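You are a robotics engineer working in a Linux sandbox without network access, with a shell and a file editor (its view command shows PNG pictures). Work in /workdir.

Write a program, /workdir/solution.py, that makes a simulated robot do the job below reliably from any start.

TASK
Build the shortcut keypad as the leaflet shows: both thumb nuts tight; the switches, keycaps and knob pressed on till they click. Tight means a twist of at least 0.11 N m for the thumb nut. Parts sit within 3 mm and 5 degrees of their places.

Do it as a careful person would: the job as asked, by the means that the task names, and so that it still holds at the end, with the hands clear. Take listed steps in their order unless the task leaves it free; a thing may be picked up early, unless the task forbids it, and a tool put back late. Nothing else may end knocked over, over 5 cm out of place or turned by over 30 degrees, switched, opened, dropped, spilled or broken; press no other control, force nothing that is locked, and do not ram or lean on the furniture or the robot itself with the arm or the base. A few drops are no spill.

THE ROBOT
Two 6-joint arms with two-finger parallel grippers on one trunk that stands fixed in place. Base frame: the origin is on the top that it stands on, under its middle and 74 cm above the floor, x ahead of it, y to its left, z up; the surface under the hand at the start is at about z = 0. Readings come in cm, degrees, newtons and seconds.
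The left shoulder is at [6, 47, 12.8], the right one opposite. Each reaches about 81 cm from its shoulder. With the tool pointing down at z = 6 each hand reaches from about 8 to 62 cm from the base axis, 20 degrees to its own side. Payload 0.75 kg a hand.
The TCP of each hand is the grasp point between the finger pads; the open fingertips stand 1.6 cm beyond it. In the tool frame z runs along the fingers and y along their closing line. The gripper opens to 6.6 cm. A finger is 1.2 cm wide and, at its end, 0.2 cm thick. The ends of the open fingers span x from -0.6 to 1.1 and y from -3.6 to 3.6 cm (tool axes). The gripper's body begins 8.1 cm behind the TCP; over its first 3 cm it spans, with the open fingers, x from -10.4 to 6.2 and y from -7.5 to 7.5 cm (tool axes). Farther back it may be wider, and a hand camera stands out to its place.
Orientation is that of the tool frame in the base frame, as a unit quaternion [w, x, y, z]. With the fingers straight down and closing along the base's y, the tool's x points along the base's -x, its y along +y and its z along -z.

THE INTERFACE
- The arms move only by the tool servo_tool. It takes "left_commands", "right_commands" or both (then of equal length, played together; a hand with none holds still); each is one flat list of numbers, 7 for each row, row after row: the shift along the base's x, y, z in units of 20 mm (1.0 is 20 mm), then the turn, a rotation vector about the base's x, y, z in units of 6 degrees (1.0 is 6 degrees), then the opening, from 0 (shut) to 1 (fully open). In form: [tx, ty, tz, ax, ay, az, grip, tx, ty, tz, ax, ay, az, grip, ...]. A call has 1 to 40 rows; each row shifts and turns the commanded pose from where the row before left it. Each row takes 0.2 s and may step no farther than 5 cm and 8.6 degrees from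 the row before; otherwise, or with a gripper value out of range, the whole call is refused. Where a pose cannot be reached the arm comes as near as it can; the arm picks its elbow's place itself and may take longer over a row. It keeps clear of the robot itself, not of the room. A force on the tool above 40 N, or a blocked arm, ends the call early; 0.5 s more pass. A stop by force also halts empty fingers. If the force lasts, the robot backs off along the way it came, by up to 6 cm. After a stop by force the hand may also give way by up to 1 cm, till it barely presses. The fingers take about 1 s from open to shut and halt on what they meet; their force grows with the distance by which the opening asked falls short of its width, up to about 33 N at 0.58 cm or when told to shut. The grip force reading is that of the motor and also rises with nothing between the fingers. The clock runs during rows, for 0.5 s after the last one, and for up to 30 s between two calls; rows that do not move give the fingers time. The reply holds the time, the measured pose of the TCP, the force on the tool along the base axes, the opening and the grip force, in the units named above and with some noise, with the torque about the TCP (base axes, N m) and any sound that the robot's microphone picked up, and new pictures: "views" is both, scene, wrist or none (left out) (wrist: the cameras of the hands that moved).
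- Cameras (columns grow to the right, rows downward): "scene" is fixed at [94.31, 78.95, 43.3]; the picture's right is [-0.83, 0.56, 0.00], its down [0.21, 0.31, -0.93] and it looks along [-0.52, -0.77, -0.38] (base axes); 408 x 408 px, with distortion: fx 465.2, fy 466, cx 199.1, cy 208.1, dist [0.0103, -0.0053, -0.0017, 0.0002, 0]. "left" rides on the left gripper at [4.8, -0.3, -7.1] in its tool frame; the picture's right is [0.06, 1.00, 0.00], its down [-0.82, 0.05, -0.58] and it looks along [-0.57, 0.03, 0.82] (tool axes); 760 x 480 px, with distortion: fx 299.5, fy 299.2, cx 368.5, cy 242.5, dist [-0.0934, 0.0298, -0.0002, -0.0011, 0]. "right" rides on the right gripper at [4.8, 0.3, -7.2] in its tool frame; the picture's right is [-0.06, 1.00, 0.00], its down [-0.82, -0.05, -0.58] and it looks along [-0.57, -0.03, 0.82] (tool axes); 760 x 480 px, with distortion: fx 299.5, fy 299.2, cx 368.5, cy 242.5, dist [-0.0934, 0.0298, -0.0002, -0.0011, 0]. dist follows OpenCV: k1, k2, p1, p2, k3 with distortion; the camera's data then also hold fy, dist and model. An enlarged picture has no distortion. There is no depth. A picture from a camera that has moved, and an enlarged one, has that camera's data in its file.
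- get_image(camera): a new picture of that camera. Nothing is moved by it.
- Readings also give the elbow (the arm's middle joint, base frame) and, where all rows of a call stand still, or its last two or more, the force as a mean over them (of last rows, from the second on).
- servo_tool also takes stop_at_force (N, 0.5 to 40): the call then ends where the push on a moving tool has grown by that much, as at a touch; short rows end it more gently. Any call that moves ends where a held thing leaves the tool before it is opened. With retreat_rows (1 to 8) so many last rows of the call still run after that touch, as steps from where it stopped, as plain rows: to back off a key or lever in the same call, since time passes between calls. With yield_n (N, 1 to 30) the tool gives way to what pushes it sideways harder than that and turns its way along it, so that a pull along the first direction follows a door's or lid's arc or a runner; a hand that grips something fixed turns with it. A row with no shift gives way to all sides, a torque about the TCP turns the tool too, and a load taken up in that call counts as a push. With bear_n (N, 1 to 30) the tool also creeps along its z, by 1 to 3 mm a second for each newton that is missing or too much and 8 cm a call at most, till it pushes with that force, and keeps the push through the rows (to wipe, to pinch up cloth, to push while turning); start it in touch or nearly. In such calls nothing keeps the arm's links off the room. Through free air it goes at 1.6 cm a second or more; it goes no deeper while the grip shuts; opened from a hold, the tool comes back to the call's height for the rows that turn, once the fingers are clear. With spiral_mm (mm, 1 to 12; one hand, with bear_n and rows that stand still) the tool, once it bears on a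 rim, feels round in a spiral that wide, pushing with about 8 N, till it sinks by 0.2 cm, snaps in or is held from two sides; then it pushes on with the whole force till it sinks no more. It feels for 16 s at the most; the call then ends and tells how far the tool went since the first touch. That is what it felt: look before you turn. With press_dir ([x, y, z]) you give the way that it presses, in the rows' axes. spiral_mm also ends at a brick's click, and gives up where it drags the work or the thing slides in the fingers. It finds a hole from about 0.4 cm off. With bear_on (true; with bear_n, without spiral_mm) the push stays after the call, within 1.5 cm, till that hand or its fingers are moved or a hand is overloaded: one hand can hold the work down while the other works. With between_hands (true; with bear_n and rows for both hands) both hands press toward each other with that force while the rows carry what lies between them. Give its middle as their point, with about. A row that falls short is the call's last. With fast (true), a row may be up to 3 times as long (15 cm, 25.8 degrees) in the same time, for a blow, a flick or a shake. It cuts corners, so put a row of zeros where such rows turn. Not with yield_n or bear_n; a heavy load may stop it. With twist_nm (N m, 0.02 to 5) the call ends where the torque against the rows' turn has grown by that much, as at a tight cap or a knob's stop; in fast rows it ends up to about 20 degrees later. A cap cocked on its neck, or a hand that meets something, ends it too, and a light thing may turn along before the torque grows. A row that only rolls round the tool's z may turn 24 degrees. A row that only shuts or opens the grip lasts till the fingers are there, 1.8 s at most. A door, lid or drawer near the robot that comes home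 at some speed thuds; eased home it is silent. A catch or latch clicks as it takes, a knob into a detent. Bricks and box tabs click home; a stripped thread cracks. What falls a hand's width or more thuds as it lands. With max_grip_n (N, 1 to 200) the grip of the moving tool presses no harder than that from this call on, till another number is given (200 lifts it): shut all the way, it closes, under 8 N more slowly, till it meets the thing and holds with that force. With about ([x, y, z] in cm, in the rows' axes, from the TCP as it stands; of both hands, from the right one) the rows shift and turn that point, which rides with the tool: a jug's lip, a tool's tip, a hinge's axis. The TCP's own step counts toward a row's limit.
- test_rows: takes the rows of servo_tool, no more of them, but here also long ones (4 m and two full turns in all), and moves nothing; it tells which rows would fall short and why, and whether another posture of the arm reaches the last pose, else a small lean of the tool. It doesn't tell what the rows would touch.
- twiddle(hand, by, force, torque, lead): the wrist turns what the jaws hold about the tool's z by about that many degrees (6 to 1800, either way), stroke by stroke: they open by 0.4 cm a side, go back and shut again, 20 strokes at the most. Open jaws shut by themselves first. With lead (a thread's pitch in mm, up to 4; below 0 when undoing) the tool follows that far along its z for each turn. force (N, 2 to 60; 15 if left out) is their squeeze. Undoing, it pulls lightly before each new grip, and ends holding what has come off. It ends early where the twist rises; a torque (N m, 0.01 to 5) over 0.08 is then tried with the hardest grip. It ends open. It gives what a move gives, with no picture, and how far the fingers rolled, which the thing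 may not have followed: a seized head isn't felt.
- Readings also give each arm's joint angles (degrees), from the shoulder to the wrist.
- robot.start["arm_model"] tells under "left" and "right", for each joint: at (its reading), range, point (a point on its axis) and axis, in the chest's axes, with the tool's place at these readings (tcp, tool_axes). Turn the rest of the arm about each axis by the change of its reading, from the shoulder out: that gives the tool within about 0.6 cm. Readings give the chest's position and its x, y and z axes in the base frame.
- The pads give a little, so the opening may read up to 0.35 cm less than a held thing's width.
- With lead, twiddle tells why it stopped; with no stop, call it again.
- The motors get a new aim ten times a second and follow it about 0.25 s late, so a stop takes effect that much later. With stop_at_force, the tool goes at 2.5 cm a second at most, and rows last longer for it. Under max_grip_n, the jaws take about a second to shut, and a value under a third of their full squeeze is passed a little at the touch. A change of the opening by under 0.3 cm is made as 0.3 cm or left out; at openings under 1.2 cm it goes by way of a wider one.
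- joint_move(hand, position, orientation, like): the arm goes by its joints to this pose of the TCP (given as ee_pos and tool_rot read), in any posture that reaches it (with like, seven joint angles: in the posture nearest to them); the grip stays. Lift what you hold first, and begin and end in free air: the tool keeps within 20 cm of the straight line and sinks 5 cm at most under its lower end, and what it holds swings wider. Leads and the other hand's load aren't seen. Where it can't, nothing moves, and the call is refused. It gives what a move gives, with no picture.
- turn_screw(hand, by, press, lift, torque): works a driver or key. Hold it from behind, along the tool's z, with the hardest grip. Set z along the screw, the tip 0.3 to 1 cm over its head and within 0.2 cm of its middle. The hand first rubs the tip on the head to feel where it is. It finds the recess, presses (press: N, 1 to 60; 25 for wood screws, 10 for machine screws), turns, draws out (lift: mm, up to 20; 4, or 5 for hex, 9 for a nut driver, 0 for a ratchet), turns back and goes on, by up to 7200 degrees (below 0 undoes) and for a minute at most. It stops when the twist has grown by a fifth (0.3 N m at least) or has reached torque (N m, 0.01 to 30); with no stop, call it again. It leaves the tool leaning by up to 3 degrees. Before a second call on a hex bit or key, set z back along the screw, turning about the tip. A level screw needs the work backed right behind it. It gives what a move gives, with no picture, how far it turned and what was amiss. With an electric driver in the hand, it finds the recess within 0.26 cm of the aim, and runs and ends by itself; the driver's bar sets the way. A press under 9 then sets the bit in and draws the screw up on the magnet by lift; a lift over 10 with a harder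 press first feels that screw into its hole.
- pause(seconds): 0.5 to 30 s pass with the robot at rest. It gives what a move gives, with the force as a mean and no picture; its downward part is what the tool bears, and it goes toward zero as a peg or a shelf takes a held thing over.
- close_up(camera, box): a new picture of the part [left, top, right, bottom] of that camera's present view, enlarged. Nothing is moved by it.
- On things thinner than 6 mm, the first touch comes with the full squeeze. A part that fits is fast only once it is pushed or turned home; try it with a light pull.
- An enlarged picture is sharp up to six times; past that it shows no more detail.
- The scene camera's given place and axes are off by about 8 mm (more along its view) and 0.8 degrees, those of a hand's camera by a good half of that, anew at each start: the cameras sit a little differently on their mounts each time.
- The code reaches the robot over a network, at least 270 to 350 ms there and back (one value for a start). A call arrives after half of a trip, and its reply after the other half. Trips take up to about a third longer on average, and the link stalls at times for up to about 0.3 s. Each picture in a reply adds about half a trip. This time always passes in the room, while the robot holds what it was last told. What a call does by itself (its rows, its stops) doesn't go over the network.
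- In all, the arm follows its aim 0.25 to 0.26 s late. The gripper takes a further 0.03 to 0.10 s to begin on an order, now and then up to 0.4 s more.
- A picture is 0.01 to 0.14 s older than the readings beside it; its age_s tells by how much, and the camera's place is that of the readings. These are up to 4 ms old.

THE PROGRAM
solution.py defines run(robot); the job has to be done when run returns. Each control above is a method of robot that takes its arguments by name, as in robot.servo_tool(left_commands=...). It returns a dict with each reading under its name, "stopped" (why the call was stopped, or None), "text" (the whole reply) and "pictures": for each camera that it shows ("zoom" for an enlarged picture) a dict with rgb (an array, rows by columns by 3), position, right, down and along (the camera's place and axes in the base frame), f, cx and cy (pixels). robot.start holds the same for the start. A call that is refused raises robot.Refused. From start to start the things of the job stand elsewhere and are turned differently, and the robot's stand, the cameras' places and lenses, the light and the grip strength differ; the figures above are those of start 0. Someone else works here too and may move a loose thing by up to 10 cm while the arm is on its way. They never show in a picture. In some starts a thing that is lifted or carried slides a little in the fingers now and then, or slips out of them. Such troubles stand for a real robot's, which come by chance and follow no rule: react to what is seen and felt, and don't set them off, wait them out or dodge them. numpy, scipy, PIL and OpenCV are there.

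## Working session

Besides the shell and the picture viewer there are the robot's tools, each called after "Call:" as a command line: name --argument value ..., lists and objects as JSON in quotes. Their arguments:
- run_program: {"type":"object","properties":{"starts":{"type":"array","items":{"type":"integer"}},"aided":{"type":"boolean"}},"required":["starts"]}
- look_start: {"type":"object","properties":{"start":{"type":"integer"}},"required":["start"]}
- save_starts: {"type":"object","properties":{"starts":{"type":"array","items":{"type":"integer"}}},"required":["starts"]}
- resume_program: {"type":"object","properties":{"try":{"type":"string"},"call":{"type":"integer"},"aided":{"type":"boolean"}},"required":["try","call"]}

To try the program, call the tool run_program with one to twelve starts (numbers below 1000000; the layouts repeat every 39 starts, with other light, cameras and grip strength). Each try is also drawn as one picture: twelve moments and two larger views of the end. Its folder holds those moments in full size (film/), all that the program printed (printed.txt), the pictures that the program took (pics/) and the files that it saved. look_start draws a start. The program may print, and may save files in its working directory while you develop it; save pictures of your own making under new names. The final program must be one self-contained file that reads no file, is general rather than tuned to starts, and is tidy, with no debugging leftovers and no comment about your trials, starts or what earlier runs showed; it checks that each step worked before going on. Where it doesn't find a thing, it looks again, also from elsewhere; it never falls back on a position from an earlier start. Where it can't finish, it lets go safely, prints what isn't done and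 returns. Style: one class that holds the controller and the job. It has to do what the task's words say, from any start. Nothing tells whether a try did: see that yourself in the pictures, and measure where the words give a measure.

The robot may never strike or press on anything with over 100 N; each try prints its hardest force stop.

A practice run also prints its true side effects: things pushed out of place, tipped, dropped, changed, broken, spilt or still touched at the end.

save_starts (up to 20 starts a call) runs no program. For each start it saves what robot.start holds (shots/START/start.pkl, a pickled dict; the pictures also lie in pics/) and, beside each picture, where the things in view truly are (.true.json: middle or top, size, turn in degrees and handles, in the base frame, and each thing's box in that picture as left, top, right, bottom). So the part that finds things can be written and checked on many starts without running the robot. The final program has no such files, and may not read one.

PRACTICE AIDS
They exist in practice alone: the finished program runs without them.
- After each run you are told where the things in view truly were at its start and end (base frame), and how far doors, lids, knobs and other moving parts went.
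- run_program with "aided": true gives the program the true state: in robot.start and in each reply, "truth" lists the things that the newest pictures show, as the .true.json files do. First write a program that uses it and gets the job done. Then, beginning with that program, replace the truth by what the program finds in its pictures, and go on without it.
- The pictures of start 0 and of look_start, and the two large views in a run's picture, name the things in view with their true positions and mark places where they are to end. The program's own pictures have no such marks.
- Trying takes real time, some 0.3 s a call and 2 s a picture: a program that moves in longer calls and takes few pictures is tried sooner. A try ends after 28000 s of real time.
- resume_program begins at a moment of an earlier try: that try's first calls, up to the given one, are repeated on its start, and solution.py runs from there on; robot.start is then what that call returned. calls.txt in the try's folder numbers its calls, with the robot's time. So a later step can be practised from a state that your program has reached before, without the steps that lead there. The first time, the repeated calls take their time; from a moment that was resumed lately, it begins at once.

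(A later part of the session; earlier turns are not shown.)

```bash
cd /workdir; ls; wc -l src/*.py; cat dev/mk.sh
```

```text
__pycache__
dev
pics
runs
shots
solution.py
src
start0
   128 src/a_geometry.py
   122 src/b_shapes.py
   228 src/c_vision.py
    75 src/d_layout.py
    59 src/dev_hooks.py
   361 src/e_control.py
   774 src/f_job.py
   102 src/x_log.py
  1849 total
#!/bin/bash
# usage: mk.sh ['python lines']  -> solution.py with dev hooks ;  mk.sh final -> clean file
cd /workdir/src
if [ "$1" = final ]; then cat [a-f]_*.py > ../solution.py; else (cat [a-f]_*.py dev_hooks.py x_log.py; printf '%s\n' "$@") > ../solution.py; fi
python3 -m py_compile ../solution.py && wc -l ../solution.py
```

```bash
cd /workdir; cat src/e_control.py
```

```text
# ---------------------------------------------------------------- the controller and the job

PLAY = np.radians([0.17, 0.95, 0.35, 0.17, 0.2, 0.17])
SCATTER = np.r_[[0.04] * 3, np.radians([0.2] * 3)]
SETBACKS = (LookupError, RuntimeError, ValueError)
LAYING, KEYING = 0, 3  # stages of the work; the two between them are the nuts
LONG_TILTS, SMALL_TILTS = (15, 25), (0, 12, 25)
SWING = (38, 32, 22, 12, 2, -8, -18, -28, -38)
SWINGS = {0: SWING, 180: SWING[::-1]}  # by the hand's facing: the tilts that turn a part back
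CARRY_HEIGHT, LOOKOUT_HEIGHT = 6.0, 15.0
THREAD_START, NUT_PITCH, FREE_RUN = 2.93, 0.1, 1850
FLUTE_ERRORS = (0.08, -0.11, 0)  # how much too high a nut seems at the small tilts, by the way that its flutes show
SEAT_TWIST, SNUG_TWIST = 0.13, 0.23  # N m as read, with the wrist's own friction
PROBES = [(0, 0), *circle(0.26, 0, sides=6)[[0, 3, 1, 4, 2, 5], :2], *circle(0.5, 0, sides=8)[[0, 3, 6, 1, 4, 7, 2, 5], :2]]
NUDGES = np.vstack([np.outer((KEY_PITCH, -KEY_PITCH), np.eye(6)[0]),
                    np.random.default_rng(0).normal(size=(22, 6)) * (0.5, 0.3, 0.5, 0.03, 0.04, 0.02)])


def part_spec(title, width, pinch, seat, hover, probe=None, blocked=None, top=None, rest=TRAY_FLOOR, period=90, long=False, rests=()):
    """How a part is handled.

    The fingers close on width, with their tips at pinch over its underside. Its underside waits at hover over the
    bench, is lowered to probe, stays above blocked if it has missed, and ends at seat. A part that clicks is
    pressed at top. It lies at rest on its tray, and looks the same again when turned by period (0 if round).
    A small part that has fallen may lie tipped by one of the angles in rests.
    """
    return Record(**locals())


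PARTS = dict(
    case=part_spec('case', 5.38, 0.7, 0, 0, rest=0, period=360, long=True),
    weight=part_spec('brass weight', 1.6, 0.45, 0.42, 1.3, period=180, long=True),
    board=part_spec('board', 4.26, -0.5, 1.6, 3.6, 2.55, 2.88, rest=1.32, period=360, long=True),
    plate=part_spec('switch plate', 5.39, -0.4, 1.8, 3.6, 2.55, 2.88, rest=1.2, period=360, long=True),
    nut=part_spec('thumb nut', 2.44, 0.42, PLATE_TOP, 3.6, 2.6, 3.08, period=0, rests=(90, 180)),
    switch=part_spec('key switch', 1.56, 0.55, 1.82, 2.65, 1.8, 2.23, top=1.5, rests=(49, 90, 145)),
    knob=part_spec('knob', 2.38, 0.35, 2.6, 3.8, 3.0, 3.28, top=1.7, period=0, rests=(90, 180)),
    **{colour: part_spec(f'{colour} keycap', 1.77, 0.25, 2.98, 3.7, 2.85, 3.23, top=1.17, rests=(90, 113, 180)) for colour in KEYS})
TIPPED = {(name, angle): Record(**{**vars(part), 'period': part.period if angle == 180 else 360})
          for name, part in PARTS.items() for angle in part.rests}
PARTS.update(TIPPED)
SHAPES.update({(name, angle): tipped(FALLEN_SHAPES[name], angle) for name, angle in TIPPED})
STEPS = [('weight', 0, 0), ('board', 0, 0), ('plate', 0, 0), *(('nut', x, y) for x, y in STUDS),
         *(('switch', x, 0) for x in KEYS.values()), *((colour, x, 0) for colour, x in KEYS.items()), ('knob', DIAL, 0)]


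def alone(name):
    return [(SHAPES[name], np.eye(4))]


def ways_to_lie(name, place, step):
    """(name, place) for a small part upright and tipped, turned in steps of so many degrees."""
    keys = [name, *((name, angle) for angle in PARTS[name].rests)]
    return [(key, place @ flat(yaw=yaw)) for key in keys for yaw in range(0, PARTS[key].period or 1, step)]


def is_part(view, name, found):
    """Whether a fit shows this part and no shadow. A switch and a nut are both dark, but only the switch has a red middle."""
    if found.share < 0.6 or found.count < (45 if PARTS[name].long else 10):
        return False
    samples = found.samples
    inside, outside = (painted(view, samples, (samples.at + gap * samples.normal)[:, None]) for gap in (-2.5, 3))
    kind = name[0] if name in TIPPED else name
    if kind in ('switch', 'nut'):
        red = lookup(paint_map(view, 'red'), project(view, carry(found.pose, oblong(0.4, 0.4, 1.3)))[None]).mean() > 0.3
        return np.median((inside - outside)[~samples.crease]) > 0.5 and (kind == 'switch' if red else name != 'switch')
    return name == 'plate' or inside.mean() > 0.55


def shows_underside(view, name, place):
    """Whether a flat-lying part has an edge round the middle of its upper face: a socket, or the nut's boss."""
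    radii = np.arange(0.5, 0.95, 0.02) if name == 'nut' else np.arange(0.06, 0.56, 0.02)
    spokes = np.stack([circle(2 * radius, corners(SHAPES[name])[:, 2].max()) for radius in radii], 1)
    pixels = project(view, carry(inv(view.pose) @ place, spokes.reshape(-1, 3))).reshape(len(spokes), -1, 2)
    shade = np.log(lookup(cv2.GaussianBlur(view.rgb.mean(2), (0, 0), 1.5), pixels) + 0.02)
    return np.percentile(np.abs(shade[:, 3:] - shade[:, :-3]).max(1), 75) > 0.12


def shows_case(found):
    return found.count > 25 and found.share > (0.45 if found.count > 70 else 0.55)


class KeypadBuilder:
    def __init__(self, robot):
        self.robot, self.reply = robot, robot.start
        self.arms = {name: self.new_arm(name) for name in ('left', 'right')}
        self.left, self.right = self.arms.values()
        self.leaflet = flat(34, 21, 0, 90)  # a cautious stand-in till the leaflet has been seen
        self.case, self.case_lost, self.stage = None, False, None
        self.stray, self.stray_seen, self.clicked = None, False, False
        self.mounted, self.started, self.probes, self.shunned = [], {}, None, []
        self.upset, self.vacant, self.mirages = set(), [], []

    # ------------------------------------------------------------ readings

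    def new_arm(self, name):
        shoulder = np.add(self.reply['chest position'], self.reply['arm_model'][name]['point'][1])
        arm = Record(name=name, shoulder=shoulder, side=np.sign(shoulder[1]), grip=1.0, twist=np.zeros(3), lift=0.0,
                     seen_from=None, load=None, tray=None, parked=False,
                     play=np.r_[PLAY, np.zeros(6)], doubt=np.diag(np.r_[PLAY / 3, np.radians([0.1] * 6), [0] * 6] ** 2))
        self.forget_aim(arm, 0.2)
        view = view_of(self.reply['pictures'][name])
        arm.camera = Record(lens=view.lens, dist=view.dist, size=view.size)
        arm.eye = self.find_fingers(view, inv(view.pose) @ self.read(arm), self.opening(arm))
        return arm

    def call(self, control, **arguments):
        try:
            reply = getattr(self.robot, control)(**arguments)
        except self.robot.Refused as refusal:
            for arm in self.arms.values():
                self.forget_aim(arm)
            raise RuntimeError(f'a call was refused ({refusal})') from refusal
        self.clicked |= any(sound in str(reply.get('heard')) for sound in ('snap', 'click'))
        self.reply = {**self.reply, **reply}
        return self.reply

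    def read(self, arm):
        w, x, y, z = self.reply[arm.name + '_tool_rot']
        return pose(self.reply[arm.name + '_ee_pos'], Rotation.from_quat([x, y, z, w]).as_matrix())

    def opening(self, arm):
        return self.reply[arm.name + '_opening']

    @staticmethod
    def heading(arm, frame):
        x, y, _ = frame[:3, 3] - arm.shoulder
        return np.degrees(np.arctan2(y, x))

    def corrected(self, arm, frame, sense=1):
        """Where the tool truly is at a reading (or, with sense -1, what is read at a true pose)."""
        twist = flat(yaw=self.heading(arm, frame))[:3, :3] @ arm.twist
        return pose(frame[:3, 3] + sense * arm.lift * UP, turn(sense * twist) @ frame[:3, :3])

    def tool(self, arm):
        return self.corrected(arm, self.read(arm))

    # ------------------------------------------------------------ moving

    def forget_aim(self, arm, shift=0.6):
        """The commanded pose is only known to lie near the reading; the next moves tell where."""
        arm.aim = self.read(arm)
        arm.doubt[12:], arm.doubt[:, 12:] = 0, 0
        arm.doubt[12:, 12:] = np.diag(np.r_[[shift] * 3, np.radians([1.0] * 3)] ** 2)

    def waypoints(self, arm, start, goal, pace):
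        """Poses along the straight line, easing in and out, rolling the way that the wrist allows."""
        ends = []
        for frame in (start, goal):
            tilt = righting(-frame[:3, 2])
            heading = self.heading(arm, frame)
            ends.append(np.r_[frame[:3, 3], tilt, heading + wrap(yaw_of(turn(tilt) @ frame[:3, :3] @ DOWN) - heading)])
        change = ends[1] - ends[0]
        angle = np.hypot(np.degrees(norm(change[3:6])), change[6])
        count = int(max(norm(change[:3]) / pace, angle / 7, 2 * norm(change[:3]) ** 0.5 - 1.5)) + 1
        speed = np.minimum(np.minimum(np.arange(1, count + 3), np.arange(count + 2, 0, -1)) ** 1.5, 4)
        states = ends[0] + (np.cumsum(speed) / speed.sum())[:, None] * change
        return [pose(state[:3], turn(-state[3:6]) @ facing(state[6])) for state in states]

    def send(self, arm, aims):
        """Plays a list of commanded poses, splitting steps that are too long."""
        rows = []
        for aim in aims:
            shift, twist = aim[:3, 3] - arm.aim[:3, 3], np.degrees(turn_of(aim[:3, :3] @ arm.aim[:3, :3].T))
            count = int(max(norm(shift) / 4.9, norm(twist) / 8.5)) + 1
            rows += [[*(shift / 2 / count), *(twist / 6 / count), arm.grip]] * count
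            arm.aim = aim
        for first in range(0, len(rows), 40):
            if self.play_rows(arm, rows[first:first + 40]):
                self.forget_aim(arm)
                raise RuntimeError(f"the {arm.name} hand was stopped ({self.reply['stopped']})")
            if arm.load and not self.is_holding(arm):
                self.forget_aim(arm)
                raise RuntimeError(f'the {PARTS[arm.load.name].title} slipped out of the fingers')

    def play_rows(self, arm, rows, **options):
        arm.parked = False
        return self.call('servo_tool', **{arm.name + '_commands': np.ravel(rows).tolist()}, **options)['stopped']

    def is_holding(self, arm):
        return abs(self.opening(arm) - PARTS[arm.load.name].width + 0.1) < 0.42

    def move(self, arm, *goals, pace=2.5, touching=False):
        """Moves the tool through these true poses, leading each joint by the play that its friction causes."""
        start = self.read(arm)
        first = joints = joints_for(arm.shoulder, start)
        sense, aims = np.zeros(6), []
        for goal in goals:
            goal = self.corrected(arm, goal, -1)
            for waypoint in self.waypoints(arm, start, goal, pace):
                wanted = joints_for(arm.shoulder, waypoint)
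                sense = np.where(np.abs(wanted - joints) > 2e-5, np.sign(wanted - joints), sense)
                joints = wanted
                aims.append(chain(arm.shoulder, joints + sense * arm.play[:6] - arm.play[6:])[0])
            start = goal
        eased = aims[-1] if touching else chain(arm.shoulder, joints - arm.play[6:])[0]
        self.send(arm, aims + aims[-1:] * 2 + [eased])
        miss = between(start, self.read(arm))
        if touching:
            return
        if norm(miss[:3]) > 3 or norm(miss[3:]) > 0.12:
            self.forget_aim(arm)
        else:
            self.learn_play(arm, first, sense, aims[-1])

    def relax(self, arm):
        """Aims the arm at where it stands, so that it stays there when it lets go of what it was pushing."""
        self.send(arm, [chain(arm.shoulder, joints_for(arm.shoulder, self.read(arm)) - arm.play[6:])[0]] * 2)

    def travel(self, arm, goal, height):
        """Moves to a pose, crossing with the fingertips at least so high, and turning early or late if the leaflet is in the way."""
        start = self.tool(arm)
        if norm((goal - start)[:2, 3]) < 1 and norm(between(start, goal)[3:]) < 0.1:
            self.move(arm, goal)
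            return
        first, last = (raised(frame, max(height - carry(frame, UP * FINGERTIP)[2], 0)) for frame in (start, goal))

        def room(via):
            way = [frame for leg in zip([first, *via], [*via, last]) for frame in self.waypoints(arm, *leg, 1.5)]
            return min(self.spare(arm, np.array([first, *way])).min(), 1) - 0.5 * len(via)

        via = max([[], *([pose((first + last)[:3, 3] / 2, end[:3, :3])] for end in (first, last))], key=room)
        rise, descent = ([frame] * int(frame[2, 3] > end[2, 3] + 0.3) for frame, end in ((first, start), (last, goal)))
        self.move(arm, *rise, *via, *descent, goal)

    def roll(self, arm, angle, step, lead=0.0, **options):
        """Turns the tool about its own axis, clockwise from above, sinking by lead for each turn. Gives the angle made."""
        count, axis, wrist = int(np.ceil(abs(angle) / step)), arm.aim[:3, 2], arm.name + '_joint angles'
        before = self.reply[wrist][-1]
        row = [*(axis * lead * angle / 720 / count), *(axis * angle / 6 / count), arm.grip]
        stopped = self.play_rows(arm, [row] * count, **options)
        made = arm.side * (before - self.reply[wrist][-1])
        arm.aim = arm.aim @ flat(0, 0, lead * angle / 360, angle)
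        if stopped:
            self.forget_aim(arm, 0.3)
        return made

    def learn_play(self, arm, before, sense, aim):
        """A Kalman filter on each joint's play and droop, and on the error of the commanded pose as reckoned."""
        tool = self.read(arm)
        joints = joints_for(arm.shoulder, tool)
        travel = np.degrees(norm((joints - before)[1:5]))
        drift = np.radians([0.003, 0.015, 0.008, 0.003, 0.003, 0.003, 0.008, 0.025, 0.02, 0.02, 0.02, 0.015])
        arm.doubt[:12, :12] += np.diag(drift ** 2) * (1 + travel)
        per_pose = inv(chain(arm.shoulder, joints)[1])
        moved = (sense != 0) & ((np.abs(joints - before) > np.radians(0.08)) | (PLAY < np.radians(0.25)))
        slopes = np.c_[-np.diag(sense), np.eye(6), per_pose[:, :3], per_pose[:, 3:] @ tool[:3, :3]][moved]
        surprise = (joints - joints_for(arm.shoulder, aim))[moved] - slopes[:, :12] @ arm.play
        noise = (per_pose * SCATTER ** 2 @ per_pose.T + np.eye(6) * np.radians(0.07) ** 2)[np.ix_(moved, moved)]
        gain = arm.doubt @ slopes.T @ inv(slopes @ arm.doubt @ slopes.T + noise)
        change = gain @ surprise
        arm.doubt -= gain @ slopes @ arm.doubt
        arm.play += change[:12]
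        arm.play[:6] = np.clip(arm.play[:6], PLAY / 3, PLAY * 2)
        arm.aim = pose(arm.aim[:3, 3] + change[12:15], arm.aim[:3, :3] @ turn(change[15:]))

    def settle(self, arm, goal, tolerance=0.1, tries=6, span=1.0, height=0.15):
        """Moves till the readings put the tool, and what reaches span from it, at the goal.

        The arm scatters by about half a millimetre, so a fine tolerance is met by trying again, ever more leniently.
        """
        for attempt in range(tries + 1):
            tool = self.tool(arm)
            miss = goal[:3, :3].T @ (carry(tool, UP * FINGERTIP) - carry(goal, UP * FINGERTIP))
            twist = turn_of(tool[:3, :3] @ goal[:3, :3].T)
            shift = goal[:3, :3] @ miss
            worst = max(np.hypot(norm(shift[:2]), 1.5 * span * twist[2]) / tolerance, abs(shift[2]) / height, norm(twist) / 0.02)
            if worst < 1 + (attempt / tries) ** 2:
                return True
            if attempt < tries:
                kept = twist * (1, 1, 0) * min(1, 0.007 / (norm(twist[:2]) + 1e-9)) * (norm(shift) < 1.5)
                self.move(arm, pose(goal[:3, 3], turn(kept) @ goal[:3, :3]), pace=1.5)
        return False

    def set_opening(self, arm, width):
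        arm.grip = float(np.clip(width / FULL_OPENING, 0, 1))
        self.send(arm, [arm.aim] * 2)

    def park(self, arm):
        if not arm.parked:
            self.travel(arm, pinching((42, 36 * arm.side, LOOKOUT_HEIGHT), 0), LOOKOUT_HEIGHT - 2)
            arm.parked = True

    def make_way_for(self, arm):
        self.park(self.left if arm is self.right else self.right)

    def spare(self, arm, tools):
        return leeway(arm.shoulder, self.leaflet, tools)

    # ------------------------------------------------------------ seeing

    @staticmethod
    def find_fingers(view, guess, opening):
        """The tool's pose in its camera's frame, from the fingers' outlines."""
        spread, fingers, fits = np.array([0.5, 0.5, 0.7, 0.4, 0.4, 0.4]), jaws(np.eye(4), opening), []
        for farther in np.arange(-3, 4) * 0.06:
            start = pose(guess[:3, 3] * (1 + farther), guess[:3, :3])
            rough = fit(view, fingers, start, spread, search=36, reaches=(16, 12, 8, 5), prior=guess)
            fits.append(fit(view, fingers, rough.pose, spread, reaches=(5, 3, 2), prior=guess))
        return max(fits, key=lambda found: found.share).pose

    def look(self, arm, around=None, width=None):
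        """A picture from a hand's camera, enlarged to a field so many cm wide around a point if one is given."""
        if around is None:
            view = view_of(self.call('get_image', camera=arm.name)['pictures'][arm.name])
        else:
            whole, size = arm.camera, arm.camera.size
            point = carry(arm.eye @ inv(self.tool(arm)), [around])
            half = size / 2 * np.clip(width * whole.lens[0, 0] / point[0, 2] / size[0], 0.2, 0.9)
            middle = np.clip(project(whole, point)[0], half, size - half)
            box = [int(value) for value in (*(middle - half), *(middle + half))]
            view = view_of(self.call('close_up', camera=arm.name, box=box)['pictures']['zoom'])
        view.arm, view.reading = arm, self.read(arm)
        view.blockers = jaws(arm.eye, self.opening(arm))
        view.pose = self.corrected(arm, view.reading) @ inv(arm.eye)
        return view

    def level(self, view, group, guess, slack=1.0, others=()):
        """Fits a large thing that lies flat, and corrects the hand's tilt and height by it."""
        arm = view.arm
        doubt = 6.0 if arm.tray is None else 3.0
        if arm.seen_from is not None:
            change = between(arm.seen_from, view.reading)
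            tilted = np.degrees(norm(arm.seen_from[:3, 2] - view.reading[:3, 2]))
            doubt = min(doubt, 0.3 + 0.03 * norm(change[:3]) + 0.05 * tilted + 0.3 * abs(change[5]))
        found = self.locate(view, group, guess, np.array([slack, slack, 0.25 * doubt, doubt, doubt, 4 * slack]), others, 24)
        found.levelled = found.share > 0.55 and found.count > 40
        if found.levelled and lean_of(found.place) > 1 + 2 * doubt:
            found.levelled, arm.seen_from = False, None  # the thing itself may be tilted; the next picture decides
        if found.levelled:
            tool = self.corrected(arm, view.reading)
            twist = turn(righting(found.place[:3, 2])) @ tool[:3, :3] @ view.reading[:3, :3].T
            arm.twist = flat(yaw=-self.heading(arm, tool))[:3, :3] @ turn_of(twist)
            arm.lift += guess[2, 3] - (self.corrected(arm, view.reading) @ inv(arm.eye) @ found.pose)[2, 3]
            arm.seen_from = view.reading
            view.pose = self.corrected(arm, view.reading) @ inv(arm.eye)
            found.place = view.pose @ found.pose
        return found

    @staticmethod
    def locate(view, group, guess, spread, others=(), restarts=0):
        """Fits a group near its guessed place in the room, starting anew nearby while much of it is unconfirmed."""
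        to_camera = inv(view.pose)
        start = to_camera @ guess
        search = np.clip(2 * max(spread[:3]) * view.lens[0, 0] / norm(start[:3, 3]), 6, 120)
        reaches = [reach for reach in (30, 20, 12, 8) if reach < 0.7 * search] + [5, 3, 2.5, 2]
        others = view.blockers + [(shape, to_camera @ place) for shape, place in others]
        found = fit(view, group, start, np.array(spread), others, search, reaches)

        def refitted(begin, freedom):
            other = fit(view, group, begin, freedom, others, 0, (8, 5, 3, 2.5, 2), start)
            return other if other.count > 1.04 * found.count and other.share > found.share else found

        if found.share < 0.92:  # the search may have been drawn to something else of the same colour
            found = refitted(start, np.array(spread))
        for nudge in NUDGES[:restarts]:
            if 0.3 < found.share < 0.92:
                found = refitted(stepped(found.pose, nudge), np.maximum(spread, (1, 1, 0.5, 2, 2, 4)))
        found.place = view.pose @ found.pose
        return found
```

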